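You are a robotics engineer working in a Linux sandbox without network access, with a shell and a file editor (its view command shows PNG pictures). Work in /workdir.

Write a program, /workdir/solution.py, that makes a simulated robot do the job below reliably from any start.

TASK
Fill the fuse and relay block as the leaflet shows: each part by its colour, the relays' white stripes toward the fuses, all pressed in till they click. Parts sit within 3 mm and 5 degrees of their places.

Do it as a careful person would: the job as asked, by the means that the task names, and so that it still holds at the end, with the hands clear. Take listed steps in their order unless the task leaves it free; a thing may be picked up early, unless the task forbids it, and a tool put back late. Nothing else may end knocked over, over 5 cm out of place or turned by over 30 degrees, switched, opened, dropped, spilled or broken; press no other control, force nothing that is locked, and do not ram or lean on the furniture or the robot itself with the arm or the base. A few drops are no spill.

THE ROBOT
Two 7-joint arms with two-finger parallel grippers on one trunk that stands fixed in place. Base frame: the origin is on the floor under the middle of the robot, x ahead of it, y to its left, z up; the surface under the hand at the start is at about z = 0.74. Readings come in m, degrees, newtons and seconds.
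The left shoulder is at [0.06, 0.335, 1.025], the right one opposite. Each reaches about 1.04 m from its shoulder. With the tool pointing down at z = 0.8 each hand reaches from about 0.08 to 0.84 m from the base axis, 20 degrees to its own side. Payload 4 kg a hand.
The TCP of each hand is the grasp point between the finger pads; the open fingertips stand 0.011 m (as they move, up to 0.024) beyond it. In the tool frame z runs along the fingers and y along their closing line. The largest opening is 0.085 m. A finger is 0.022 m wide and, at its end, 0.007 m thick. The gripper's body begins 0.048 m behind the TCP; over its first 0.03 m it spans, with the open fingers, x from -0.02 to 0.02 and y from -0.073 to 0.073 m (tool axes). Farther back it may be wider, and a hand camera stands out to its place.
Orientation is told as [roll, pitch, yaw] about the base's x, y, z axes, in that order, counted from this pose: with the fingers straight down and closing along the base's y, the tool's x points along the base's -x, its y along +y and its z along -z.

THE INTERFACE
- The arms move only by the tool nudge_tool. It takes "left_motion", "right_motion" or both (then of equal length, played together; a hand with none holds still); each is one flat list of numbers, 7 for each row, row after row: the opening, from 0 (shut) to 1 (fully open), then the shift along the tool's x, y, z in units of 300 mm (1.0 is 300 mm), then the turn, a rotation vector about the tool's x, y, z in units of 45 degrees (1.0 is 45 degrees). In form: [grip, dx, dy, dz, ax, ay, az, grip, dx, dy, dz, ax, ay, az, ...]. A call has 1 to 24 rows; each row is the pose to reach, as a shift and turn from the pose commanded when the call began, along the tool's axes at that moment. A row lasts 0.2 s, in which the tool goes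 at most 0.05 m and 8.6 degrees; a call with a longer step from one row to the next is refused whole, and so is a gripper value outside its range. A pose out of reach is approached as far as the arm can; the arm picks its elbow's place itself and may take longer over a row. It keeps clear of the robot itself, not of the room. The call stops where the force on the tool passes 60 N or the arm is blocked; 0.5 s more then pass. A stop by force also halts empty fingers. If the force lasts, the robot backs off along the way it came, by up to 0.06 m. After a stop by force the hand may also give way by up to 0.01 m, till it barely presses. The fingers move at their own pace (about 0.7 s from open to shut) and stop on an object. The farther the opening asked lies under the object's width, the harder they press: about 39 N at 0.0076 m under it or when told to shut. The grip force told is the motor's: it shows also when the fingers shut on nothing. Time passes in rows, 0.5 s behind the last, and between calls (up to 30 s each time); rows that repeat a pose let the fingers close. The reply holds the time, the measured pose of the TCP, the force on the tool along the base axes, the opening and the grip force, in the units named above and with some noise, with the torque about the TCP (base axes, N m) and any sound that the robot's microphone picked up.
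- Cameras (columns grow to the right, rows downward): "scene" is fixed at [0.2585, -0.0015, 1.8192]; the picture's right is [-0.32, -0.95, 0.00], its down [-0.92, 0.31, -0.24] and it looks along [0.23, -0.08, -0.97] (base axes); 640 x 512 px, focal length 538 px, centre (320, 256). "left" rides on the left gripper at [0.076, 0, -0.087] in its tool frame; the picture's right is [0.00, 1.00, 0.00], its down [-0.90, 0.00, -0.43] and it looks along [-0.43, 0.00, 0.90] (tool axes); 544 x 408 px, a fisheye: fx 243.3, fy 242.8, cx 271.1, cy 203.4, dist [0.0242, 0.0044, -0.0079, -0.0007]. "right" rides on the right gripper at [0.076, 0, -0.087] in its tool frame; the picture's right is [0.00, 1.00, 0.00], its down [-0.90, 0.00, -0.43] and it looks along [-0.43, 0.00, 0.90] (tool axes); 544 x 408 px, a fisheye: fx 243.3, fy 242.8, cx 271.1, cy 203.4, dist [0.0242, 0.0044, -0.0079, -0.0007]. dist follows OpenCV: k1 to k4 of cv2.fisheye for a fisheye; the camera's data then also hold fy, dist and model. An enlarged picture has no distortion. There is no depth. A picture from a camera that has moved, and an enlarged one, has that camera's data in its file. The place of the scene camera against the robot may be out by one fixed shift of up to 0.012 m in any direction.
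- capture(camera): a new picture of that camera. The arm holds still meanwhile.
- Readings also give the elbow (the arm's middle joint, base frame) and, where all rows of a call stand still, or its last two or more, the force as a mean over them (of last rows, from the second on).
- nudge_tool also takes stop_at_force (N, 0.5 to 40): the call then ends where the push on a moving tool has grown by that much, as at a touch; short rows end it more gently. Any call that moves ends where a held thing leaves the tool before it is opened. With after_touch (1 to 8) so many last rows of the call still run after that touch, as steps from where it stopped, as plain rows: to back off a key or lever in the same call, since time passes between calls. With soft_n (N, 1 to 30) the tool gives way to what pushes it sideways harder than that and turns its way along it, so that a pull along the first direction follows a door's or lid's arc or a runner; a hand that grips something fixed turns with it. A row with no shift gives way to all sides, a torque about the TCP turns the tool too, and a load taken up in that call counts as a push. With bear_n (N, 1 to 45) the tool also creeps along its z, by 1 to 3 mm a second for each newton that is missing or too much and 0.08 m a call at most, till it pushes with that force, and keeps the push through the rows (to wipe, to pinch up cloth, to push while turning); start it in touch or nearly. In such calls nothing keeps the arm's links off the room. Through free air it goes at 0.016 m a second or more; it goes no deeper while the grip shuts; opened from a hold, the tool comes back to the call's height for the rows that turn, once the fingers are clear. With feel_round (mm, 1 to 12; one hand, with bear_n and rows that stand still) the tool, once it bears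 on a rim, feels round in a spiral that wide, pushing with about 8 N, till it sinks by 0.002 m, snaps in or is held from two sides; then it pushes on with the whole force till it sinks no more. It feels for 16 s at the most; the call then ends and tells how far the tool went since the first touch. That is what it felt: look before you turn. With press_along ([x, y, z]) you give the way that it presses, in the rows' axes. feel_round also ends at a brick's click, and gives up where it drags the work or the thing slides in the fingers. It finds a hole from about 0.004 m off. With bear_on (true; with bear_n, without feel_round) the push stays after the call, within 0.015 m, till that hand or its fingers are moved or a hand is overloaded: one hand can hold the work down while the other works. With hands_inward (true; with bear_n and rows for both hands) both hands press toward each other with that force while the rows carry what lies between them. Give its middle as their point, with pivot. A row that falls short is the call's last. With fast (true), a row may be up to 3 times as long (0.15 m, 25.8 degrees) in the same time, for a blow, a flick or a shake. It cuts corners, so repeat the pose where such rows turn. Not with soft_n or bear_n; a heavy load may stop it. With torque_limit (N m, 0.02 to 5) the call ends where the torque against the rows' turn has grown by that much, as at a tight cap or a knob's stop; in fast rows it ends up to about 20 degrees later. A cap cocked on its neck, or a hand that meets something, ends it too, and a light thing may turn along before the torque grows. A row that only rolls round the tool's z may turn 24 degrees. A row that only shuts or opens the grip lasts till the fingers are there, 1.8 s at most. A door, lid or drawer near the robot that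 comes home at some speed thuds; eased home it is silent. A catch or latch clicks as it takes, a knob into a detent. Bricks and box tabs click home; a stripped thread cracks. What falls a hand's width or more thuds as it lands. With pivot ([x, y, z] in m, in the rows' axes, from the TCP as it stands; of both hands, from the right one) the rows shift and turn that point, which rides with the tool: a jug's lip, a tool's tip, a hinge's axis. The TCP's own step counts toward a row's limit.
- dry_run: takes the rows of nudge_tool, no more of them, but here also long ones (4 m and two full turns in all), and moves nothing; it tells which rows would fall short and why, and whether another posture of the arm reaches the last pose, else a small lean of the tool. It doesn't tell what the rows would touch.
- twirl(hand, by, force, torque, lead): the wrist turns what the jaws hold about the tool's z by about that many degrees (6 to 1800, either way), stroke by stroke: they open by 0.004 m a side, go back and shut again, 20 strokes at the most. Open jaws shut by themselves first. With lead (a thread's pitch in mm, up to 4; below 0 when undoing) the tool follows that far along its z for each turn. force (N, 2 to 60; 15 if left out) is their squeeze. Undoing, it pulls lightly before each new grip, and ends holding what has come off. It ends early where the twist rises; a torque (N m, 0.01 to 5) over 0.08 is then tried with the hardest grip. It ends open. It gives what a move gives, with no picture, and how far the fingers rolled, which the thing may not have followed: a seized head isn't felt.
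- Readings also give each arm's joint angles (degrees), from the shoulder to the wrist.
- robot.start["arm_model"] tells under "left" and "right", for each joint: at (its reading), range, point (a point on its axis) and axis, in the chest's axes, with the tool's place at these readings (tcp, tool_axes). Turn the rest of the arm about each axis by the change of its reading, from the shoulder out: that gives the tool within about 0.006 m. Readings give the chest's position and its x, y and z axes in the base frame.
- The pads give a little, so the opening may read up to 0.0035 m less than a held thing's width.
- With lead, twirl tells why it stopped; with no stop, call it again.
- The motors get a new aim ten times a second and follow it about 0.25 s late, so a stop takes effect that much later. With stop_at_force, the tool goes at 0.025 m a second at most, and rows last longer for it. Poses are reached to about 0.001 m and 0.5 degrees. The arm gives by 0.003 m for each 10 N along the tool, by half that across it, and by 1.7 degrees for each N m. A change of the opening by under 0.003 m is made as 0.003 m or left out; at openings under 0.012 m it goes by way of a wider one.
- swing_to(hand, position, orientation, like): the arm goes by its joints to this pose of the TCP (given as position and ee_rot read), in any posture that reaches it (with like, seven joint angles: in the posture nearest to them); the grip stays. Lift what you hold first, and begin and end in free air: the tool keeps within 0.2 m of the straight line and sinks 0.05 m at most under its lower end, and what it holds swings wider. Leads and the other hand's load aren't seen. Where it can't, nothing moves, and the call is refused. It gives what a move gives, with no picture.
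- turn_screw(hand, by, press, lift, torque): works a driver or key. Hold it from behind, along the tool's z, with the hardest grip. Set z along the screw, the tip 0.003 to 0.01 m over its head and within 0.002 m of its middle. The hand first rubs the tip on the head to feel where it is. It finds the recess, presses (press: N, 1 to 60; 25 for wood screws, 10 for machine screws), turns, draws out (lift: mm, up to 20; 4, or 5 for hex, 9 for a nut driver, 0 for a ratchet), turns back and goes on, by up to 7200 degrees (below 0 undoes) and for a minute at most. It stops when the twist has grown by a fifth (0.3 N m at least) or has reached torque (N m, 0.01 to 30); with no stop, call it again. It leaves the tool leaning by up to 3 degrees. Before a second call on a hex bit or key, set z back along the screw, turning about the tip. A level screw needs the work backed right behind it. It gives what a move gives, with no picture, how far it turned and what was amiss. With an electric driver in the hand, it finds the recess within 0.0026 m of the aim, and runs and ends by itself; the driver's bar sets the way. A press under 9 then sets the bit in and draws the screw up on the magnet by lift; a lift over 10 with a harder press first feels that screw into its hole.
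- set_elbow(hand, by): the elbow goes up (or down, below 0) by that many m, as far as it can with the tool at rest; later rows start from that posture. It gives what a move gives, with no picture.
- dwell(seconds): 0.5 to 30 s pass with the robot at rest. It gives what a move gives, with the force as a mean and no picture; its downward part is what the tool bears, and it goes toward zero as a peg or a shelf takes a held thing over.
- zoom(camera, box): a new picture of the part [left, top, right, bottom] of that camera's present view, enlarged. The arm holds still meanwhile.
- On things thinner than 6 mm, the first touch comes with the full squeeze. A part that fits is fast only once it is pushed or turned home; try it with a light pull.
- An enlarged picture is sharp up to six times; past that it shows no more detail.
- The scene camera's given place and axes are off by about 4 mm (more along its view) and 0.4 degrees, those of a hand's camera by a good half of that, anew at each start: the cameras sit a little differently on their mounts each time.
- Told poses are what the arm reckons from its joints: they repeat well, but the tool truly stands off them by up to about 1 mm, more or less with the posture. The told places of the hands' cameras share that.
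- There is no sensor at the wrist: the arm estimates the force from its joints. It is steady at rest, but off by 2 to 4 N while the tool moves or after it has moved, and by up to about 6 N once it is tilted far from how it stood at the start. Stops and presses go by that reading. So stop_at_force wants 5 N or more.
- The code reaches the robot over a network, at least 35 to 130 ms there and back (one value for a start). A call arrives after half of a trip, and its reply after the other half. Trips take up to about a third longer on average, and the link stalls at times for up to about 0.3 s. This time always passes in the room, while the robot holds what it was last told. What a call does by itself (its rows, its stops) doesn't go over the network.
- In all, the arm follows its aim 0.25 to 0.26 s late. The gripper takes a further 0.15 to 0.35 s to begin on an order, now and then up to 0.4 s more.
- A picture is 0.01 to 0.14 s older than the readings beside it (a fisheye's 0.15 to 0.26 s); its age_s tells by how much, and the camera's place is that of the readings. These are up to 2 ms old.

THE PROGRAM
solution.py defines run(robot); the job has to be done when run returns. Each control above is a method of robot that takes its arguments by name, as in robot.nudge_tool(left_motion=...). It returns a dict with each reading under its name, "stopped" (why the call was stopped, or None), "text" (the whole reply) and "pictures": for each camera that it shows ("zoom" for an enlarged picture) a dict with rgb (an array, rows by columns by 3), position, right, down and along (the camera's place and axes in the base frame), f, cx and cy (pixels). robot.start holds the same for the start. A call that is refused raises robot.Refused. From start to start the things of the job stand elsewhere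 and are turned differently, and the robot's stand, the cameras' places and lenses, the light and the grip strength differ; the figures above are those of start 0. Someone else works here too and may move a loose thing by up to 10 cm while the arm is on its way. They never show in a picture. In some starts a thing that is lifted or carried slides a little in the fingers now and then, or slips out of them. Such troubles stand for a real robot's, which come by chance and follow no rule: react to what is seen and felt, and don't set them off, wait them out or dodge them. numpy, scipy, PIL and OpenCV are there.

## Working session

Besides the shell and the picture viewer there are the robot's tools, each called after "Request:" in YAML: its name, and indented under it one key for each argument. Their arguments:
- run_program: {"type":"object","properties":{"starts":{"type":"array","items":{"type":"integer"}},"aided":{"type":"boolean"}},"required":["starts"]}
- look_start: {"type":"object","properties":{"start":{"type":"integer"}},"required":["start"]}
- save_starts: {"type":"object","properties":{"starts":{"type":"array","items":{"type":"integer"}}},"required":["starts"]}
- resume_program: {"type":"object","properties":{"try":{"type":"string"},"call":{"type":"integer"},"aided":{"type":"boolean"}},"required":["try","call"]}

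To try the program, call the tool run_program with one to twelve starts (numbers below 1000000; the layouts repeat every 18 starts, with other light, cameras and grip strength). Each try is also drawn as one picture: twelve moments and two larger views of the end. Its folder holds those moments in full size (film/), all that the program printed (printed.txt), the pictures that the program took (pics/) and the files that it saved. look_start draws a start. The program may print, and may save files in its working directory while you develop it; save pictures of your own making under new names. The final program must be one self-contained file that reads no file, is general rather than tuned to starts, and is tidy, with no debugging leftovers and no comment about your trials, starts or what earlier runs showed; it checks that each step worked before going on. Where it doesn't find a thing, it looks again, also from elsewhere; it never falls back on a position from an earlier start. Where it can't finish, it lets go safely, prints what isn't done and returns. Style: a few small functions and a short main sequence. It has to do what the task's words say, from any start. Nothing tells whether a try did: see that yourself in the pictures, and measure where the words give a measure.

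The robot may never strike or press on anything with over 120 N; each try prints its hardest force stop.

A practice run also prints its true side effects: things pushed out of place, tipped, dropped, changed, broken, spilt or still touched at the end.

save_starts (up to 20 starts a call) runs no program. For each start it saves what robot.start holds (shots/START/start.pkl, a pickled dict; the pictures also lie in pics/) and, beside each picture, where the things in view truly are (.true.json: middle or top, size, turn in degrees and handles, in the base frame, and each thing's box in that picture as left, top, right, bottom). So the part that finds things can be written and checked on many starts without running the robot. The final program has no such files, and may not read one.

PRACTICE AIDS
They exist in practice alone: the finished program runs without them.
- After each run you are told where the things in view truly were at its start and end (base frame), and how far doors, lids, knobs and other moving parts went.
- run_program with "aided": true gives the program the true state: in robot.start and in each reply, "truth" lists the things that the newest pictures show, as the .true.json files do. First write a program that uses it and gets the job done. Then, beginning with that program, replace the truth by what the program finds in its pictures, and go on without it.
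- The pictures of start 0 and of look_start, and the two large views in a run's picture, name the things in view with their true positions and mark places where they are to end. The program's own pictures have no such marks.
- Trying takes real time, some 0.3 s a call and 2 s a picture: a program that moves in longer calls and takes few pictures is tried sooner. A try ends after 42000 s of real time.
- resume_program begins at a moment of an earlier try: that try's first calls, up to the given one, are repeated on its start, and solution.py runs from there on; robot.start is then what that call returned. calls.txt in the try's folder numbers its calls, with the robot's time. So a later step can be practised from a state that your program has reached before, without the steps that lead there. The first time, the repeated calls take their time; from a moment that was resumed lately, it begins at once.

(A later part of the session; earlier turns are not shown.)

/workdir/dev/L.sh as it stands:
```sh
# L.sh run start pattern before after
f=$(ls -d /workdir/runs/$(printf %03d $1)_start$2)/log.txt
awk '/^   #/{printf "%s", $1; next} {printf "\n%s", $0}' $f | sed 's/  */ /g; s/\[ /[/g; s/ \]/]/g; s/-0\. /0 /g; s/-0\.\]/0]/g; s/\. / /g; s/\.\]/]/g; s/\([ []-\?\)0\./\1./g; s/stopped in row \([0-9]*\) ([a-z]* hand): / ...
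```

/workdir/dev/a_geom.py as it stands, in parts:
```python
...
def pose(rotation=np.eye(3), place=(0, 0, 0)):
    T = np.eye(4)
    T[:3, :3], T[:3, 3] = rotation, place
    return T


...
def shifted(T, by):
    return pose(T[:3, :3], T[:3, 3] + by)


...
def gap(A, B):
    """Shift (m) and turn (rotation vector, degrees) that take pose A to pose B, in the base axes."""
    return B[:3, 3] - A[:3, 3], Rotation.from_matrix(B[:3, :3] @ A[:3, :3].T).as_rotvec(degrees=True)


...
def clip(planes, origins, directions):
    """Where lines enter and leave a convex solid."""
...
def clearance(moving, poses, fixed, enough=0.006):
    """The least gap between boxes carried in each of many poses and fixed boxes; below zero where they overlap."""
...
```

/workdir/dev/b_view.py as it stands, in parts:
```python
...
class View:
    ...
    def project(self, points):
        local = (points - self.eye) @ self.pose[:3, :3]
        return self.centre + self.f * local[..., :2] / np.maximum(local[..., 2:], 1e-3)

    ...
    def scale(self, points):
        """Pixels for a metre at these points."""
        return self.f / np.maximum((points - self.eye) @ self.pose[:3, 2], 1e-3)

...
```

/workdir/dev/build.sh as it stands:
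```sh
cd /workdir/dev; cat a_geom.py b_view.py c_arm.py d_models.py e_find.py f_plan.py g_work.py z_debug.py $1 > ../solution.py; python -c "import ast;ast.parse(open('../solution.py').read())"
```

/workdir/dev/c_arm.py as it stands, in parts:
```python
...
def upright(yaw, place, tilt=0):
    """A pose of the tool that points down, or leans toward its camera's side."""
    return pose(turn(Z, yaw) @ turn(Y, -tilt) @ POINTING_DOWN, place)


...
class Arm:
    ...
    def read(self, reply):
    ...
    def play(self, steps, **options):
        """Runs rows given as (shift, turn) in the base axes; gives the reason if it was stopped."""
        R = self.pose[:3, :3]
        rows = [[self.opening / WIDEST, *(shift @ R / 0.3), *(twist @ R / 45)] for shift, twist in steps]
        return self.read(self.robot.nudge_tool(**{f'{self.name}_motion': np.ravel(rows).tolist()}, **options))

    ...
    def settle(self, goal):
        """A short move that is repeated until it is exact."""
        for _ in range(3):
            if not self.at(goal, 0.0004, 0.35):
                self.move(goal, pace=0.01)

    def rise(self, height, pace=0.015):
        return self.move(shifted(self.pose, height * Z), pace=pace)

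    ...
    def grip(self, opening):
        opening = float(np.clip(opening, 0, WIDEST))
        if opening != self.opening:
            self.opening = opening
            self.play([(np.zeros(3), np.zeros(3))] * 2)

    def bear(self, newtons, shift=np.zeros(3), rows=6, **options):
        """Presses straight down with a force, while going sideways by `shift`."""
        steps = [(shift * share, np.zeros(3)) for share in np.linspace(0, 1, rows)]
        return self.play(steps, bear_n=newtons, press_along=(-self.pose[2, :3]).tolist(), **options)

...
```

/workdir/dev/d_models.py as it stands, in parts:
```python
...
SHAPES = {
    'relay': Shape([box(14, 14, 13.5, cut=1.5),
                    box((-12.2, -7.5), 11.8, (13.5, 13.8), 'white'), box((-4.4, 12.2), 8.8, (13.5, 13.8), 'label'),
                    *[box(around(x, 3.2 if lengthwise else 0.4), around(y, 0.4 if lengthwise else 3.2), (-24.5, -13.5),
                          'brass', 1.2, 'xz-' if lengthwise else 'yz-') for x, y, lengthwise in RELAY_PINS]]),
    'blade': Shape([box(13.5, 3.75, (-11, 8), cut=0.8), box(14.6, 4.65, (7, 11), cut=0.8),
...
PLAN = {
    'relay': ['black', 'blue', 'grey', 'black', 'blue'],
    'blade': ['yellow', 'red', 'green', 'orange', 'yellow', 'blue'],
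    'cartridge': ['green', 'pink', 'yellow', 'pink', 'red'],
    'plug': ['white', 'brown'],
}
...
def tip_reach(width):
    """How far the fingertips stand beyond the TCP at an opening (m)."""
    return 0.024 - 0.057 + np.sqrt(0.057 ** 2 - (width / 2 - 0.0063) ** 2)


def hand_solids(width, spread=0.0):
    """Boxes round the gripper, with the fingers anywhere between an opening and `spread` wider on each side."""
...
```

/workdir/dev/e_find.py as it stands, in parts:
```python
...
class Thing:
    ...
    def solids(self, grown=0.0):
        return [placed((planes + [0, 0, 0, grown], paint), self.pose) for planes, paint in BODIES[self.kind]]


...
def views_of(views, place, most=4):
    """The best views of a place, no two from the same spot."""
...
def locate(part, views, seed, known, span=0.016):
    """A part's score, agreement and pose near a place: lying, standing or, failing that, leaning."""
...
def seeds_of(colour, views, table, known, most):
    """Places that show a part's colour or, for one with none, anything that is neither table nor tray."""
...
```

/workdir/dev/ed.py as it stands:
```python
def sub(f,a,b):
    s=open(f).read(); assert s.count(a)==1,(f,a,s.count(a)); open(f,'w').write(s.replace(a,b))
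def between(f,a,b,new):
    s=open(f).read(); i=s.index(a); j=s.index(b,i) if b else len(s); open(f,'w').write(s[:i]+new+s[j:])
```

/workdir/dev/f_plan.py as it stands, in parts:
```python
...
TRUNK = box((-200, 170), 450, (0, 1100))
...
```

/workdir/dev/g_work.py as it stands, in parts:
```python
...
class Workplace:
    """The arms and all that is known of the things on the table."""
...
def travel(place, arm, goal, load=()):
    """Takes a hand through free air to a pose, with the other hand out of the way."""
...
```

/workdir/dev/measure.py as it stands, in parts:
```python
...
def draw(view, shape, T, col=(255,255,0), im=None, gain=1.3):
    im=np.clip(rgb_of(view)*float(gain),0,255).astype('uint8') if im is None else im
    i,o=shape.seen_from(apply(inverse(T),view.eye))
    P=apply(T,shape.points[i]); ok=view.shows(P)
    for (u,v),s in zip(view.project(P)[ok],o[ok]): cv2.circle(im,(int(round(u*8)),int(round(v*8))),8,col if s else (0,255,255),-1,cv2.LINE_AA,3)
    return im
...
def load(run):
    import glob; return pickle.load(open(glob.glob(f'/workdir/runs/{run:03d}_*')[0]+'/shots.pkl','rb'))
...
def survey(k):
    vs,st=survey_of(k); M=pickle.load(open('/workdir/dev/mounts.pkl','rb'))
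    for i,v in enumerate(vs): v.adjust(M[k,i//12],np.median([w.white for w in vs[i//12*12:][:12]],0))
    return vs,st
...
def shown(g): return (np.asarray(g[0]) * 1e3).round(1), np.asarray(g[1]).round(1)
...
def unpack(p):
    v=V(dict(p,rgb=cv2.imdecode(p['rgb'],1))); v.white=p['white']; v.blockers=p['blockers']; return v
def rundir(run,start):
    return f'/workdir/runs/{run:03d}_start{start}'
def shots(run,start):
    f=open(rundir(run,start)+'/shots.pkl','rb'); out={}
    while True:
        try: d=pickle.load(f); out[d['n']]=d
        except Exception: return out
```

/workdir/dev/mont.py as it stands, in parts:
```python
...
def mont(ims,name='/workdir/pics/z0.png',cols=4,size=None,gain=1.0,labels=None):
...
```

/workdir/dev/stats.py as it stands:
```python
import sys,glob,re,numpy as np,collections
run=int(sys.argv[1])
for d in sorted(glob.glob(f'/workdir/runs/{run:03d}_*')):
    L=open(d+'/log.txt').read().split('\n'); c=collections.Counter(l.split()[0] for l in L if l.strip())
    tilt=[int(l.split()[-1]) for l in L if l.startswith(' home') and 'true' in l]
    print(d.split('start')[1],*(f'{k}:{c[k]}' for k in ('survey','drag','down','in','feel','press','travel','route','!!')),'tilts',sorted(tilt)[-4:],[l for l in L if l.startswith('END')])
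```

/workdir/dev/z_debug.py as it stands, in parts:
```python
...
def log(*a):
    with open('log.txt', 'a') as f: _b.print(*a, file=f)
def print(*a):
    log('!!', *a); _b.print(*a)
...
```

```bash
cd /workdir/dev; cat > entry.py <<'E'
import sys,glob,re,numpy as np
np.set_printoptions(precision=1,suppress=True,linewidth=200)
def vecs(l): return [np.array(v.replace(',',' ').split(),float) for v in re.findall(r'\[([^\]]*)\]',l)]
for d in sorted(glob.glob(f'/workdir/runs/{int(sys.argv[1]):03d}_*')):
    rows={}; noclick=0
    for l in open(d+'/log.txt'):
        w=l.split()
        if w and w[0].isdigit(): arm=w[4]; tilt=vecs(l)[0][1]; done=False
        if l.startswith(' block'): blk=vecs(l)[0]; ag=float(w[1])
        if l.startswith(' bear 2') and not done and vecs(l)[0][2]<7.5: done=True; rows.setdefault((arm,bool(tilt>12)),[]).append([*blk,*vecs(l)[0][:2],ag*10])
    for k,v in sorted(rows.items()): v=np.array(v); print(d[-2:],k[0][0],'tilted' if k[1] else 'plumb ',len(v),'blk',v[:,:3].mean(0),'entry',v[:,3:5].mean(0),'sd',v[:,3:5].std(0),'ag',v[:,5].mean().round(1))
E
python entry.py 17; grep -h -B1 '^ home' ../runs/017_*/log.txt | grep -A1 -E '^ (more|press|bear).* 0$' | grep home | cut -c1-110
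```

```text
73 l plumb  5 blk [-0.3  0.4  0.9] entry [0.5 0.4] sd [0.7 0.1] ag 9.4
73 l tilted 1 blk [-0.5 -0.1  0.1] entry [ 0.  -0.5] sd [0. 0.] ag 9.4
73 r plumb  1 blk [ 1.7 -0.1 -0.1] entry [-0.6 -0.3] sd [0. 0.] ag 9.8
73 r tilted 7 blk [1.4 0.6 0.1] entry [0.8 0.8] sd [1.1 0.4] ag 8.5
74 l plumb  3 blk [-0.1 -0.  -0.1] entry [ 0.  -0.1] sd [0.2 0.1] ag 9.3
74 l tilted 3 blk [ 0.5 -0.1  0.2] entry [0.1 0. ] sd [0.2 0.5] ag 7.4
74 r plumb  4 blk [0.6 0.2 0.1] entry [0.1 0. ] sd [0.6 0.1] ag 9.5
74 r tilted 7 blk [ 0.1 -0.   0.3] entry [ 0.1 -0.2] sd [0.4 0.4] ag 9.1
75 l plumb  2 blk [-0.3 -0.1 -0.2] entry [-0.2  0. ] sd [0.1 0.1] ag 9.4
75 l tilted 8 blk [-0.1 -0.3 -0.2] entry [0.3 0.1] sd [0.3 0.4] ag 9.2
75 r plumb  1 blk [-0.1 -0.3 -0.1] entry [ 0.3 -0.4] sd [0. 0.] ag 9.3
75 r tilted 7 blk [ 0.1 -0.5 -0.3] entry [0.4 0.1] sd [0.3 0.3] ag 8.8
76 l plumb  3 blk [-0.2  0.2  0. ] entry [ 0.2 -0.1] sd [0.1 0.1] ag 9.1
76 l tilted 6 blk [-0.1 -0.1 -0. ] entry [0.5 0.1] sd [0.4 0.5] ag 9.0
76 r plumb  1 blk [-0.2  0.5 -0.2] entry [-0.4 -0.1] sd [0. 0.] ag 9.6
76 r tilted 10 blk [-0.1  0.3 -0.2] entry [-0.1  0.1] sd [0.5 0.3] ag 8.4
77 l plumb  4 blk [-1.1 -1.2  0.3] entry [-0.1 -0.2] sd [0.1 0.3] ag 9.1
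77 l tilted 6 blk [-0.8  0.   0.7] entry [ 0.1 -2.2] sd [1.2 0.8] ag 4.8
77 r plumb  2 blk [ 0.5  0.3 -0.1] entry [ 0.2 -0.1] sd [0.2 0.1] ag 9.6
77 r tilted 7 blk [ 0.6  0.3 -0.1] entry [-0.1  0. ] sd [0.9 0.5] ag 8.4
78 l plumb  1 blk [-0.2 -0.5  0.6] entry [-0.5 -0.1] sd [0. 0.] ag 9.0
78 l tilted 5 blk [ 0.  -0.6  0.2] entry [-0.3  0.4] sd [0.6 0.6] ag 9.2
78 r plumb  5 blk [-0.3 -0.1  0.2] entry [ 0.1 -0.1] sd [0.4 0.2] ag 9.1
78 r tilted 5 blk [-0.4  0.3  0.4] entry [-0.  -0.4] sd [0.5 0.2] ag 8.2
79 l plumb  1 blk [0.4 0.1 0.4] entry [ 0.4 -0.3] sd [0. 0.] ag 8.0
79 l tilted 4 blk [ 0.9 -0.  -0.1] entry [0.4 0.9] sd [0.4 2. ] ag 9.4
79 r plumb  3 blk [0.2 0.2 0.2] entry [0.4 0.1] sd [0.4 0.2] ag 9.2
79 r tilted 4 blk [-0.3  0.2  0.4] entry [ 0.1 -0.1] sd [0.3 0.1] ag 9.1
80 l plumb  3 blk [ 0.8 -0.6 -0. ] entry [-0.2  4.5] sd [0.9 1.1] ag 5.6
80 l tilted 9 blk [ 0.7 -0.1 -0.3] entry [-0.4  4.4] sd [0.8 1.2] ag 4.6
80 r plumb  4 blk [0.2 0.1 0.2] entry [0.6 3. ] sd [0.5 0.5] ag 4.2
80 r tilted 2 blk [0.9 0.5 0.2] entry [-1.2  3.8] sd [0.6 0.2] ag 4.1
81 l plumb  3 blk [ 0.6 -0.2  0.1] entry [-0.5  3.3] sd [0.4 0.4] ag 4.7
81 l tilted 6 blk [ 0.4  0.1 -0.8] entry [-0.5  3. ] sd [0.7 1.3] ag 6.2
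81 r plumb  2 blk [ 0.   1.1 -0.1] entry [0.  0.8] sd [0.9 0.8] ag 7.2
81 r tilted 6 blk [0.2 0.7 0.7] entry [0.2 1.5] sd [0.2 0.8] ag 5.2
 home 379 0.73 [1.1 0.5 3.9] [-2.6  3.1  0.9] true [ 2.2  0.8 -2. ] -90.0 5
 home 258 0.87 [ 1.   1.8 10. ] [1.7 1.2 0.1] true [ 2.3  0.8 -1. ] -90.0 1
 home 301 0.81 [1.6 0.6 2.4] [0.7 1.  1.3] true [ 1.3  0.3 -5. ] -90.0 4
 home 248 0.91 [1.8 0.6 4.6] [2.9 2.  1.4] true [ 1.3  0.3 -3. ] 90.0 5
 home 414 0.95 [0.1 0.1 0.3] [-1.1 -1.8 -0.5] true [0.4 0.6 0.5] 89.0 3
 home 94 0.66 [-0.5 -0.6 -4.6] [-177.9   -0.5   -6.2] true [5.5 0.6 2.5] 90.0 65
 home 859 0.93 [-0.3  0.2  0.4] [-0.3 -0.2  0.4] true [ 0.6 -0.1 -5.5] -90.0 1
 home 216 0.72 [ 1.3 -0.4  5.3] [ 1.5 -0.4 -3.1] true [1.5 3.4 4.5] 90.0 3
 home 31 0.78 [0.2 1.2 0.8] [-0.1 -0.3  0.6] true [0.5 4.4 8.5] -90.0 5
```

```bash
cd /workdir/dev; for s in 75 76 77 78 79 81; do W=110 bash L.sh 17 $s '^ home (301|248|414|94|859) ' 8 1 | grep -v "^ block\|^ down" | sed "1s/^/$s: /"; done
```

```text
76:  held 89 .88 [-.2 .2 .8] [0 1.7 -.2] .0285#43
 in [.7 .2 10.3] [.2 0 -.2] [-1.3 -2.1 2.3] 0
 bear 20 [0 0 5.1] [.9 .1 .2] [-8.3 -6.6 19.6] 0
 bear 35 [0 2.5 1.5] [1.8 -.3 .3] [-11.3 -7.8 33] 0
 held -63 .68 [4.1 0 -3.9] [.4 .7 .5] .0285#44
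 touch [-.4 .8 5.8] [-.1 .5 -.1] [-.5 -2.3 1.6]
 press [1.7 2.5 2.7] [.2 -.2 -.2] [-12.6 -8.8 37.7] 0
 more [1.5 2.3 2] [.2 -.3 -.1] [-13.4 -9.5 40.5] 0
 home 301 .81 [1.6 .6 2.4] [.7 1 1.3] true [1.3 .3 -5] -90.0 4#45
!! the orange blade is not home
--
 held 102 .87 [-.1 .2 -.2] [0 .1 -.1] .0285#52
 in [.5 .1 9.9] [-.2 .2 -.1] [-1.2 -3.2 4.4] 0
 bear 20 [.3 0 5.6] [.4 .2 .2] [-7.5 -7.4 19.5] 0
 bear 35 [.5 2.1 3.1] [1.4 -.1 .4] [-12.4 -8.6 33.4] 0
 held -40 .82 [.2 .1 -2] [-.4 -.2 .5] .0285#53
 touch [0 -.1 5.9] [.1 -.1 -.2] [-1.6 -1.4 -.2]
 press [2.1 1.1 4.1] [.6 -.6 -.4] [-11.9 -8.6 40.9] 0
 more [2.1 1.2 4] [.6 -.7 -.4] [-13.1 -9.3 43.7] 0
 home 248 .91 [1.8 .6 4.6] [2.9 2 1.4] true [1.3 .3 -3] 90.0 5#54
!! the orange blade is not home
77:  seen green cartridge 497 .94 [-.5 0 -.2] [.4 .7 -.7]#64
 held 386 .91 [-.9 -.2 1.7] [-1.2 1.7 -.5] .018#65
 held 377 .9 [-.1 0 .2] [-.4 1.6 -.2] .018#66
 in [1.2 -.2 8.1] [.3 -.1 0] [3.5 -.4 3.3] 0
 bear 20 [1.5 .1 5] [.2 -.7 .1] [-.8 -5.9 20.3] 0
 bear 35 [2.1 .1 2.1] [.2 -1.4 0] [-3.8 -11.5 34.3] 0
 home 414 .95 [.1 .1 .3] [-1.1 -1.8 -.5] true [.4 .6 .5] 89.0 3#67
1139 pink cartridge 1 left z [0, 0] [.586 .184 .748] [.39 -.175 .748]
--
 held 369 .92 [-.2 -.2 0] [-.5 .1 -.3] .018#83
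 in [.2 .3 7.2] [.1 0 .1] [.2 -.3 -.2] 0
 bear 20 [1.1 -.5 5.8] [-.3 -.9 .2] [-4.9 2.6 20.3] 0
 bear 35 [5.7 -.8 3.4] [-.5 -1.6 .1] [-2.1 2.4 33.9] 0
 held 333 .9 [-.8 .1 0] [-.5 -6.1 -.2] .018#84
 touch [.3 -.2 -.7] [-.1 -.1 -.1] [-3.2 0 4.6]
 press [9.3 -.6 -1.2] [-.3 -1.8 .2] [-1.7 9.6 44.8] 0
 more [9.2 -.7 -1.3] [-.3 -2 .2] [-1.6 9.8 49.2] 0
 home 94 .66 [-.5 -.6 -4.6] [-177.9 -.5 -6.2] true [5.5 .6 2.5] 90.0 65#85
!! the yellow cartridge is not home
79:  seen blue relay 838 .91 [-.2 0 .4] [0 .3 .3]#10
 held 752 .92 [0 1.6 -.6] [-.3 -.2 0] .0279#11
 held 787 .92 [-.1 -.4 .4] [.3 .2 .1] .0279#12
 in [.4 -.4 8.5] [-.1 -.2 .4] [-1.6 .2 2.8] 0
 bear 20 [.5 -.2 7.7] [.2 -.3 .4] [-9.7 -4.3 20.1] 0
 bear 35 [.3 0 7.5] [.9 -.5 .5] [-16.8 -9.2 34.4] 0
 home 859 .93 [-.3 .2 .4] [-.3 -.2 .4] true [.6 -.1 -5.5] -90.0 1#13
414 grey relay 2 left x [15, 15] [.597 .286 .772] [.69 .044 .799]
```

```bash
cd /workdir/dev; for s in 74 75 77 79; do W=110 bash L.sh 17 $s 'no hold' 4 0 | grep -v "^--" | sed "1s/^/$s: /"; done;  for s in 75 76 77 81; do W=110 bash L.sh 17 $s '^drag' 0 3 | sed "1s/^/$s: /"; done; grep -h ^travel ../runs/017_*/log.txt | sed 's/  */ /g; s/\[ /[/g; s/stopped in row/S/' | cut -c1-230
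```

```text
74: 852 red cartridge 4 right y [45, 45] [.456 -.179 .747] [.53 .002 .789]
 seen red cartridge 534 .94 [0 .7 -.3] [.4 -.4 0]#66
 down False [-.4 -.1 -.2] [.3 -.1 -.2] [1.8 -.1 -1.4] .0276
 width .0 .0181
!! no hold on the red cartridge
75: 529 red blade 1 right z [22, 22] [.811 -.164 .745] [.41 0 .745]
 seen red blade 607 .87 [-.8 -1.7 -.3] [1.4 .6 1.2]#32
 down False [.2 .3 -.4] [.2 .1 -.1] [-.5 -1.4 -.1] .0439
 width .022 .034
!! no hold on the red blade
598 red blade 1 right z [16, 15] [.807 -.161 .744] [.41 0 .745]
 seen red blade 673 .9 [-.8 -.9 .2] [.3 1.5 2.3]#33
 down False [.1 .5 -.2] [0 .1 -.1] [-.7 .9 .6] .0439
 width .022 .034
!! no hold on the red blade
697 red blade 1 right z [46, 45] [.8 -.156 .745] [.39 .175 .745]
 seen red blade 583 .79 [.6 -2.9 -.4] [-1.4 -.6 2]#34
 down False [-.2 .2 -.7] [.3 -.1 -.1] [-.4 -.5 -.8] .0436
 width .0223 .034
!! no hold on the red blade
77: 728 blue blade 5 right z [15, 15] [.588 -.162 .745] [.39 .1 .745]
 seen blue blade 520 .8 [.3 0 -.3] [-.1 -.8 .1]#50
 down False [.3 .2 .5] [.1 .1 .2] [-1 -2.2 1.2] .044
 width .0224 .034
!! no hold on the blue blade
797 blue blade 5 right z [22, 23] [.599 -.157 .744] [.39 .1 .745]
 seen blue blade 614 .88 [-.5 -.1 .3] [-.2 -.9 .3]#51
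 down False [-.3 -.1 -.8] [.2 -.4 0] [-.9 -1.7 .1] .0393
 width .0224 .034
!! no hold on the blue blade
79: 218 blue relay 1 left x [45, 45] [.768 .165 .753] [.41 -.15 .764]
 seen blue relay 370 .5 [.3 .7 .5] [-.1 -.2 -.2]#7
 down False [-.2 0 -.6] [0 0 -.4] [2.3 0 .2] .0377
 width .0 .028
!! no hold on the blue relay
75: drag white plug [-.03 0 0]
 seen white plug 947 .82 [-.8 -.3 .1] [-.3 -.4 .6]#95
 seen white plug 1130 .8 [1 .1 -.1] [-.3 .1 -.1]#96
1635 white plug 0 left x [60, 30] [.444 .127 .75] [.626 -.049 .798]
76: drag green blade [.015 0 0]
 seen green blade 445 .78 [-.8 -.2 .6] [4.4 2.1 .6]#63
 seen green blade 450 .79 [-4.8 -.4 -1.6] [-8.5 -.9 -2.3]#64
1441 green blade 2 right x [1, 0] [.691 -.156 .744] [.39 .025 .745]
77: drag blue blade [-.008 -.013 0]
 seen blue blade 629 .9 [-.1 -.7 .2] [1.3 -.7 -.1]#48
 seen blue blade 577 .86 [-.1 .2 .1] [-.2 0 0]#49
728 blue blade 5 right z [15, 15] [.588 -.162 .745] [.39 .1 .745]
--
drag blue blade [-.014 -.005 0]
 seen blue blade 628 .9 [.2 -.7 .1] [.1 -.1 0]#52
 seen blue blade 616 .9 [.7 .2 .2] [.1 -.2 0]#53
957 blue blade 5 right z [15, 15] [.593 -.158 .745] [.39 .1 .745]
81: drag red blade [-.08 0 0]
 seen red blade 607 .85 [.1 -1.1 .2] [-.2 0 .1]#66
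 seen red blade 613 .8 [-1.1 -.6 0] [-.4 .1 0]#67
949 red blade 1 right x [60, 30] [.786 -.308 .745] [.634 .098 .796]
travel None [0.447 -0.499 1.003] [3. -1.3 -3.1] [0.1 0.1 0.1] [11.3 21.8 49.3 94.6 -17.3 71.4 -48.6] [-23. 18. 0. 93. -0. 69. -67.]
travel S 10 (left hand): the held thing left the tool; the comma [0.553 0.026 0.9 ] [-143. -174.6 -93. ] [-2.3 0.1 -19.7] [7.8 48.4 -44.7 74. 32.5 65.8 17.2] [52. 49. 0. 79. -7. 47. 42.]
travel None [0.632 0.025 0.818] [1.5 -1.1 30.4] [-0.4 -1.8 0.2] [27.8 54.4 -3.6 62.8 7. 58.2 -33.4] [30. 52. -0. 63. 4. 59. -33.]
travel S 4 (left hand): the arm was blocked; the commanded pose [0.632 0.025 0.819] [1.2 -0.4 29.7] [-1.1 -3.2 0.2] [28.1 55.7 -3.2 59.7 6.6 61.6 -32.8] [30. 52. -0. 63. 4. 59. -33.]
travel None [0.631 0.025 0.819] [2.1 -0.8 29.5] [-0.6 -1.9 0.1] [28.2 54.4 -3. 62.5 6.8 58.6 -33.4] [30. 52. -0. 63. 4. 59. -33.]
travel S 4 (left hand): the arm was blocked; the commanded pose [0.631 0.025 0.82 ] [2.4 -0.9 29.3] [-0.4 -1.3 0.2] [28.3 54. -2.8 63.5 6.7 57.4 -33.3] [30. 52. -0. 63. 4. 59. -33.]
travel S 5 (left hand): the held thing left the tool; the comman [0.55 0.018 0.9 ] [-179.6 -18.4 -85.5] [0.9 -0.6 41.5] [35.5 41.3 1.8 73.5 3.4 62.1 -54.3] [51. 38. 0. 100. 8. 45. -117.]
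travel None [0.636 0.023 0.86 ] [-2.5 2.2 -10.7] [0.4 1. -0.2] [31.7 50.6 4.2 63.2 0.7 58.7 -29.7] [30. 52. -0. 62. 4. 59. -32.]
travel None [0.631 0.028 0.839] [3.3 -2.7 10.1] [-0.3 -1. 0.3] [31.2 52.2 3.8 63.5 0.5 58.8 -28.8] [30. 52. -0. 62. 4. 59. -32.]
travel None [0.644 0.134 1. ] [6.4 -4.2 0.5] [-2.4 2.3 0.7] [175.3 -61.8 95.6 50.5 67.9 103.7 -136. ] [19. 48. 0. 42. -0. 90. -109.]
travel None [0.644 0.133 1. ] [5.6 -3.4 -0.1] [-2. 2.2 0.2] [175.4 -61.9 95.6 50. 67.7 103.7 -136.2] [19. 48. 0. 42. -0. 90. -109.]
travel S 6 (left hand): the held thing left the tool; the comman [0.461 0.308 0.9 ] [-44.3 -446.1 -88.1] [-43.7 -113. -126.2] [-36. 41.8 -20.4 96.1 -25.5 70.3 -28. ] [31. 54. -0. 85. -57. 56. 129.]
travel S 7 (right hand): the held thing left the tool; the comma [0.501 0.128 0.9 ] [8.6 -183. -52.7] [-104.2 8.9 108.4] [69.3 45.7 6.8 83.9 52.8 50.9 -73.7] [39. 38. -16. 123. 107. 44. 32.]
travel S 11 (right hand): the held thing left the tool; the comm [0.689 -0.049 0.875] [0.4 1.2 -28.9] [0.1 -0.5 -0.1] [29.7 56.3 12. 48.1 -7.5 70. -21.1] [26. 58. -0. 50. 4. 66. -27.]
travel S 22 (left hand): the held thing left the tool; the comma [0.41 -0.148 0.802] [0.6 -0.6 0.2] [0.3 -0.1 -0.2] [69.1 54.4 31.6 72.6 -29.5 61. -94.4] [54. 53. -0. 70. -0. 58. -114.]
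```

```bash
cd /workdir/dev; cat > e13.py <<'E'


def run(robot):
    place = Workplace(robot)
    for arm in place.arms:
        arm.grip(0)
    for arm, yaw, tilt, spot in ((place.arms[1], -90, 0, (0.613, 0.19)), (place.arms[1], 90, 30, (0.613, 0.12)), (place.arms[0], -90, 0, (0.613, 0.1))):
        R = upright(yaw, (0, 0, 0), tilt)
        tool = shifted(R, np.array([*spot, 0.785]) - tip_reach(0) * R[:3, 2] + 0.011 * np.sin(np.radians(tilt)) * Z)
        try:
            travel(place, arm, shifted(tool, 0.045 * Z))
        except Trouble as t:
            log(t); continue
        def show(tag): log(f'{tag:12s}', *shown(gap(tool, arm.pose)), arm.force, np.array(arm.reply[arm.name + '_torque']), str(arm.reply['stopped'])[:60], arm.reply['time'])
        log(arm.name, yaw, tilt, tool[:3, 2])
        arm.settle(shifted(tool, 0.004 * Z)); show('free')
        arm.bear(10); show('10')
        arm.bear(25); show('25')
        arm.bear(45); show('45')
        arm.bear(45, -0.002 * X); show('x-2')
        arm.bear(45, -0.002 * X); show('x-4')
        arm.bear(45, -0.002 * X); show('x-6')
        arm.bear(45, 0.002 * Y); show('y+2')
        arm.play([(-0.001 * k * Z, np.zeros(3)) for k in (1, 2, 3, 3, 3)]); show('z-3')
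        arm.rise(0.03); arm.settle(shifted(tool, 0.004 * Z)); show('free')
        arm.bear(10); show('10')
        try:
            arm.bear(45, soft_n=2, rows=10); show('soft 45')
            arm.bear(45, soft_n=2, rows=10); show('soft 45')
        except robot.Refused as r: log(r)
        arm.rise(0.06)
E
bash build.sh e13.py
```

```text
(no output)
```

Request:
run_program:
  starts: [73]
  aided: true

```text
start 73: the program ran to its end; ended at 92 s after 44 calls; force stops 0; side effects: none; picture: runs/018_start73/film.png
truly, at the start (base frame, m): black cube relay middle [0.586, 0.529, 0.754], turned -157.0 degrees; blue cube relay middle [0.768, 0.446, 0.754], turned 61.0 degrees; grey cube relay middle [0.562, 0.42, 0.766], turned -91.0 degrees; black cube relay middle [0.685, 0.409, 0.754], turned 124.0 degrees; blue cube relay middle [0.617, 0.363, 0.766], turned -91.0 degrees; yellow blade fuse middle [0.547, -0.156, 0.763], turned -90.0 degrees; red blade fuse middle [0.798, -0.213, 0.744], turned -53.0 degrees; green blade fuse middle [0.703, -0.055, 0.744], turned -156.0 degrees; orange blade fuse middle [0.487, -0.328, 0.744], turned -69.0 degrees; yellow blade fuse middle [0.827, -0.147, 0.744], turned 25.0 degrees; blue blade fuse middle [0.547, -0.1, 0.763], turned -90.0 degrees; green cartridge fuse middle [0.487, -0.269, 0.747], turned -176.0 degrees; pink cartridge fuse middle [0.548, 0.339, 0.765], turned -34.0 degrees; yellow cartridge fuse middle [0.511, 0.348, 0.765], turned 16.0 degrees; pink cartridge fuse middle [0.472, -0.115, 0.765], turned 147.0 degrees; red cartridge fuse middle [0.491, -0.156, 0.772], turned -90.0 degrees
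truly, at the end (base frame, m): black cube relay middle [0.586, 0.529, 0.754], turned -157.0 degrees; blue cube relay middle [0.768, 0.446, 0.754], turned 61.0 degrees; grey cube relay middle [0.562, 0.42, 0.766], turned -91.0 degrees; black cube relay middle [0.685, 0.409, 0.754], turned 124.0 degrees; blue cube relay middle [0.617, 0.363, 0.766], turned -91.0 degrees; yellow blade fuse middle [0.547, -0.156, 0.763], turned -90.0 degrees; red blade fuse middle [0.798, -0.213, 0.744], turned -53.0 degrees; green blade fuse middle [0.703, -0.055, 0.744], turned -156.0 degrees; orange blade fuse middle [0.487, -0.328, 0.744], turned -69.0 degrees; yellow blade fuse middle [0.827, -0.147, 0.744], turned 25.0 degrees; blue blade fuse middle [0.547, -0.1, 0.763], turned -90.0 degrees; green cartridge fuse middle [0.487, -0.269, 0.747], turned -176.0 degrees; pink cartridge fuse middle [0.548, 0.339, 0.765], turned -34.0 degrees; yellow cartridge fuse middle [0.511, 0.348, 0.765], turned 16.0 degrees; pink cartridge fuse middle [0.472, -0.115, 0.765], turned 147.0 degrees; red cartridge fuse middle [0.491, -0.156, 0.772], turned -90.0 degrees
```

```bash
cd /workdir/dev; W=150 bash L.sh 18 73 '.'
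```

```text
out of reach
right 90 30 [0 .5 -.866]
free [-.4 .7 4] [-.4 .1 .3] [.5 -.4 -.5] [.13 .3 .06] None 21.6
10 [-.4 1.1 .8] [-.2 0 .4] [-3.6 -3.1 10.5] [.02 .35 .08] None 23.5
25 [-.4 .9 .7] [.1 -.1 .4] [-9.7 -8 25.7] [-.06 .5 .11] None 25.3
45 [-.3 .8 .7] [.5 -.2 .6] [-17.4 -14.3 44.9] [-.16 .71 .11] None 27.1
x-2 [-.5 .8 .7] [.6 -.5 .6] [-14.2 -13 45.3] [-.13 .64 .16] None 29.0
x-4 [-.6 .8 .7] [.7 -.9 .5] [-10.5 -11.4 44.2] [-.08 .53 .18] None 30.8
x-6 [-.7 .7 .6] [.8 -1 .5] [-8.4 -10.5 44.6] [-.06 .49 .17] None 32.6
y+2 [-.6 .8 .7] [.6 -.9 .3] [-9.6 -13.2 45.3] [-.14 .51 .16] None 34.5
z-3 [-.6 .8 .6] [.7 -.9 .3] [-11.3 -14.6 49.2] [-.16 .56 .15] None 36.3
free [-2.2 .7 .8] [-.3 .4 0] [.5 .6 3.3] [.07 .38 .14] None 41.6
10 [-2.2 .6 .8] [-.2 .3 .1] [-1.9 -1.4 9.9] [.03 .44 .17] None 43.4
soft 45 [-2.8 -.4 .5] [2.3 -.5 .6] [-1.2 -1.4 45.1] [.2 .46 .14] None 46.1
soft 45 [-2.7 -2.1 .6] [4.1 -.9 .2] [-.8 -.7 3.5] [.01 .47 .11] S10 the arm was blocked (hand on 49.2
left -90 0 [0 0 -1]
free [0 -.1 3.9] [0 .2 0] [.8 .7 .2] [-.05 .03 .15] None 62.6
10 [.3 -.4 -.7] [0 .2 0] [-3.9 .3 10.1] [.25 -.08 .2] None 64.4
25 [.3 -.4 -.7] [0 .1 0] [-9.6 2.5 25.7] [.35 .09 .19] None 66.3
45 [.3 -.4 -.8] [0 0 0] [-17.2 5.4 45.8] [.5 .29 .18] None 68.1
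x-2 [.2 -.4 -.7] [0 -.2 0] [-13.6 4.1 44.4] [.5 .22 .18] None 69.9
x-4 [0 -.4 -.7] [0 -.5 0] [-10.6 4 44.7] [.52 .2 .18] None 71.8
x-6 [0 -.4 -.7] [0 -.7 0] [-8.6 4.2 44.4] [.51 .15 .16] None 73.6
y+2 [-.1 -.3 -.7] [-.2 -.8 0] [-8.2 1.8 45.3] [.51 .15 .21] None 75.5
z-3 [-.1 -.3 -.7] [-.1 -.8 0] [-9.3 2.3 48.5] [.55 .18 .21] None 77.1
free [-.2 -.6 5] [.2 -.2 0] [-.5 -1.4 .9] [.04 -.06 .22] None 82.4
10 [.1 -.6 -.8] [.1 -.2 0] [-3.1 0 9.9] [.18 .14 .18] None 84.3
soft 45 [-.1 -.6 -.8] [.1 -.7 0] [-1.5 -.3 45.1] [.15 .3 .22] None 86.9
soft 45 [.1 -.6 -.8] [-.1 -.2 0] [-.1 -.3 45] [.02 .09 .21] None 89.5
```

```bash
cd /workdir/dev
W=150 bash L.sh 17 77 '^travel' 6 3 | cut -c1-150; cat > t17.py <<'E'
exec(open('measure.py').read())
import sys
ims=[]
for run,start,n,name in ((17,73,3,'brown plug'),(17,76,2,'black relay')):
    d=pickle.load(open(rundir(run,start)+f'/survey{n}.pkl','rb')); vs=[unpack(p) for p in d['views']]
    e=pickle.load(open(rundir(run,start)+f'/survey{n+1 if start==76 else 1}.pkl','rb'))
    P=[t for t in e['things'] if f'{t[1]} {t[0]}'==name and not t[3]]
    known=[Thing(*t[:3]) for t in d['things'] if t[2] is not None]
    for t in P:
        if any(np.linalg.norm(k.pose[:3,3]-t[2][:3,3])<.01 for k in known): continue
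        seed=t[2][:3,3]; near=views_of(vs,seed); part=Thing(*t[:2]); g=locate(part,near,seed,known)
        print(name,seed,t[2][2,:3],g[:2],[round(np.linalg.norm((s-seed)[:2]),3) for s in seeds_of(part.colour,vs,d['table'],[k for k in known if k.kind not in PLAN or k.pose[2,3]>.78],3)])
        for v in near:
            im=draw(v,SHAPES[t[0]],t[2],gain=1); c=v.project(seed).astype(int); r=int(.06*v.scale(seed))
            im=cv2.copyMakeBorder(im,r,r,r,r,0); c=c.clip(0,543); ims.append(cv2.resize(im[c[1]:c[1]+2*r,c[0]:c[0]+2*r],(300,300),interpolation=cv2.INTER_CUBIC))
mont(ims,cols=4)
d=shots(17,73); s=d[max(d)]; print(s['tool'])
e=pickle.load(open(rundir(17,73)+f'/survey6.pkl','rb'))
for t in e['things']:
    if t[2] is not None:
        for h in (0,.045,.09):
            c=clearance(hand_solids(.023),shifted(s['tool'],h*Z)[None],Thing(*t[:3]).solids(),.02)[0]
            if c<.005: print(t[:2],t[2][:3,3],h,c)
print(clearance(hand_solids(.023),shifted(s['tool'],.09*Z)[None],[TRUNK],.02))
E
python t17.py
```

```text
zoomkeys ['stopped', 'text', '2.20 times; it has an f, cx and cy of its own', 'truth', 'pictures']
travel None [.644 .134 1] [6.4 -4.2 .5] [-2.4 2.3 .7] [175.3 -61.8 95.6 50.5 67.9 103.7 -136] [19 48 0 42 0 90 -109]
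travel None [.644 .133 1] [5.6 -3.4 -.1] [-2 2.2 .2] [175.4 -61.9 95.6 50 67.7 103.7 -136.2] [19 48 0 42 0 90 -109]
zoomkeys ['stopped', 'text', '2.23 times; it has an f, cx and cy of its own', 'truth', 'pictures']
calibrated 7 [.001 0 -.002] [-.026 .135 -.085]
calibrated 8 [-.003 -.001 .001] [.16 .263 -.053]
brown plug [0.694 0.244 0.75 ] [ 0.008  1.    -0.029] (np.float64(528.5081224822998), np.float64(0.3931831522632828)) [np.float64(0.001), np.float64(0.435), np.float64(0.829), np.float64(0.033), np.float64(0.034)]
black relay [0.581 0.156 0.801] [ 0.98   0.012 -0.198] (np.float64(581.2230124918619), np.float64(0.7504486029529097)) [np.float64(0.532), np.float64(0.474), np.float64(0.535), np.float64(0.098), np.float64(0.301), np.float64(0.318), np.float64(0.196), np.float64(0.016)]
[[-0.463  0.018  0.886  0.504]
 [ 0.009  1.    -0.015  0.237]
 [-0.886  0.001 -0.463  0.807]
 [ 0.     0.     0.     1.   ]]
('block', 'black') [0.584 0.143 0.785] 0 0.0010389687670874295
[-0.015]
```

View /workdir/pics/z0.png

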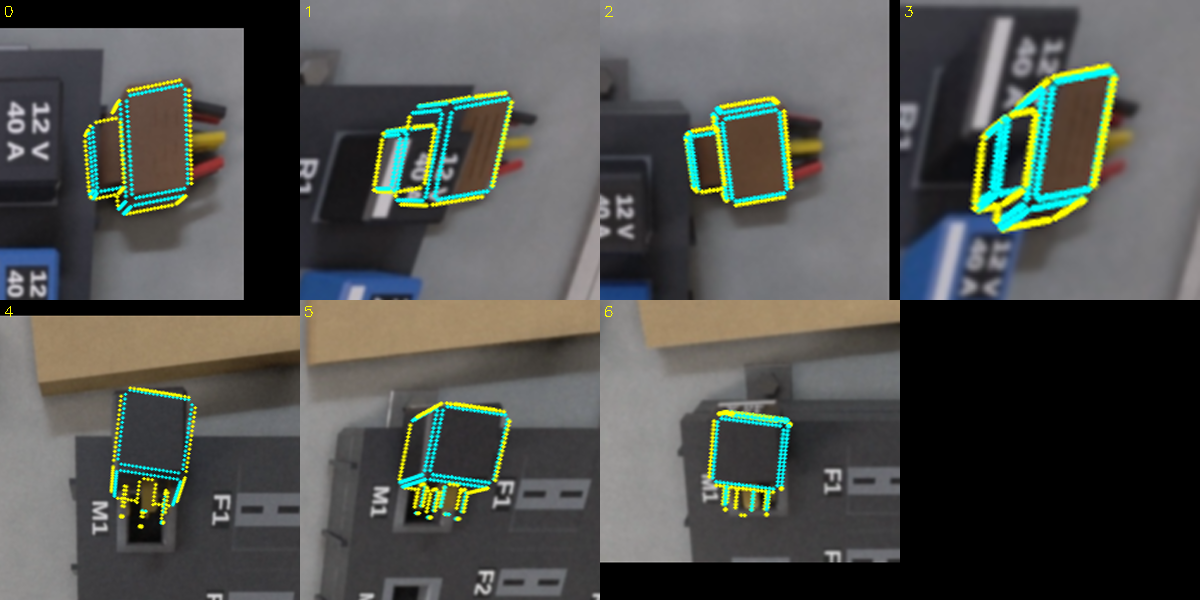

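```bash
cd /workdir/dev; python - <<'E'
exec(open('measure.py').read())
import glob
for k in range(18):
    st=pickle.load(open(glob.glob(f'/workdir/runs/01[34]_start{18+k}/survey.pkl')[0],'rb'))['start']
    print(k,*[(np.round(st[n+'_joint angles']).astype(int).tolist(),np.round(st[n+'_position'],2).tolist()) for n in('left','right')])
print(st['arm_model']['left']['range'])
E
head -12 ../runs/017_start77/calls.txt | tr '\n' ';'; grep -c swing ../runs/017_*/calls.txt | tr '\n' ' '; ls ../runs/017_start77/film
```

```text
0 ([-4, 30, -39, 76, 19, 81, 145], [0.52, 0.17, 1.03]) ([-13, 16, -48, 84, 12, 85, 145], [0.42, -0.18, 1.1])
1 ([18, 26, 51, 82, -21, 81, -147], [0.51, 0.44, 1.04]) ([47, 20, 2, 79, -1, 81, 135], [0.38, -0.01, 1.06])
2 ([39, 26, 66, 79, -24, 89, -155], [0.5, 0.35, 1.09]) ([4, 34, -37, 72, 20, 80, 141], [0.53, -0.12, 1.01])
3 ([20, 31, 62, 83, -27, 82, -138], [0.5, 0.47, 1.03]) ([34, 16, -11, 82, 3, 82, 135], [0.37, -0.05, 1.08])
4 ([-56, 34, -92, 91, 34, 90, 144], [0.43, 0.33, 1.07]) ([42, 17, -2, 80, 0, 83, 136], [0.38, -0.03, 1.08])
5 ([-31, 19, -68, 90, 18, 83, 142], [0.41, 0.21, 1.08]) ([7, 20, -31, 78, 10, 85, 143], [0.44, -0.12, 1.09])
6 ([-5, 18, -22, 85, 7, 78, 163], [0.48, 0.25, 1.05]) ([-13, 17, -48, 87, 13, 81, 145], [0.42, -0.18, 1.07])
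7 ([38, 24, 67, 91, -23, 80, -149], [0.48, 0.38, 1.04]) ([21, 27, -21, 82, 10, 72, 138], [0.46, -0.06, 1.0])
8 ([-20, 22, -45, 84, 16, 80, 155], [0.48, 0.25, 1.05]) ([2, 20, -37, 83, 12, 80, 141], [0.44, -0.13, 1.06])
9 ([-32, 26, -65, 81, 24, 88, 148], [0.48, 0.26, 1.08]) ([-5, 32, -41, 79, 21, 77, 143], [0.52, -0.16, 1.01])
10 ([-35, 27, -84, 88, 27, 89, 132], [0.41, 0.21, 1.09]) ([-26, 32, -64, 85, 29, 81, 141], [0.49, -0.23, 1.03])
11 ([-41, 24, -70, 85, 23, 86, 152], [0.46, 0.3, 1.08]) ([40, 19, -6, 89, 2, 72, 134], [0.38, -0.03, 1.02])
12 ([24, 26, 41, 89, -17, 72, -160], [0.52, 0.36, 1.0]) ([7, 21, -32, 76, 11, 86, 141], [0.44, -0.12, 1.09])
13 ([-10, 32, -48, 78, 23, 81, 142], [0.51, 0.18, 1.03]) ([-32, 21, -73, 89, 20, 84, 139], [0.41, -0.21, 1.08])
14 ([-19, 13, -28, 86, 6, 83, 170], [0.45, 0.31, 1.09]) ([5, 19, -33, 79, 10, 84, 143], [0.44, -0.13, 1.08])
15 ([-39, 26, -67, 89, 24, 81, 150], [0.46, 0.29, 1.05]) ([36, 16, -8, 83, 2, 81, 136], [0.37, -0.05, 1.07])
16 ([-39, 30, -63, 89, 27, 78, 154], [0.49, 0.33, 1.02]) ([-10, 31, -46, 80, 22, 78, 143], [0.51, -0.18, 1.02])
17 ([31, 25, 53, 89, -20, 76, -155], [0.5, 0.36, 1.02]) ([21, 22, -18, 74, 7, 85, 142], [0.45, -0.08, 1.08])
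[[-175.0, 175.0], [-126.0, 126.0], [-175.0, 175.0], [2.0, 145.0], [-175.0, 175.0], [-117.0, 117.0], [-175.0, 175.0]]
1 4.8 s nudge_tool;2 9.4 s nudge_tool;3 14.3 s nudge_tool;4 18.9 s nudge_tool;5 19.1 s zoom;6 19.2 s zoom;7 19.4 s zoom;8 22.9 s nudge_tool;9 23.1 s zoom;10 23.2 s zoom;11 23.3 s zoom;12 27.2 s nudge_tool;../runs/017_start73/calls.txt:0 ../runs/017_start74/calls.txt:0 ../runs/017_start75/calls.txt:0 ../runs/017_start76/calls.txt:0 ../runs/017_start77/calls.txt:1 ../runs/017_start78/calls.txt:0 ../runs/017_start79/calls.txt:0 ../runs/017_start80/calls.txt:0 ../runs/017_start81/calls.txt:0 00_0s.png
01_56s.png
02_122s.png
03_205s.png
04_314s.png
05_440s.png
06_669s.png
07_935s.png
08_1154s.png
09_1352s.png
10_1685s.png
11_1879s.png
```

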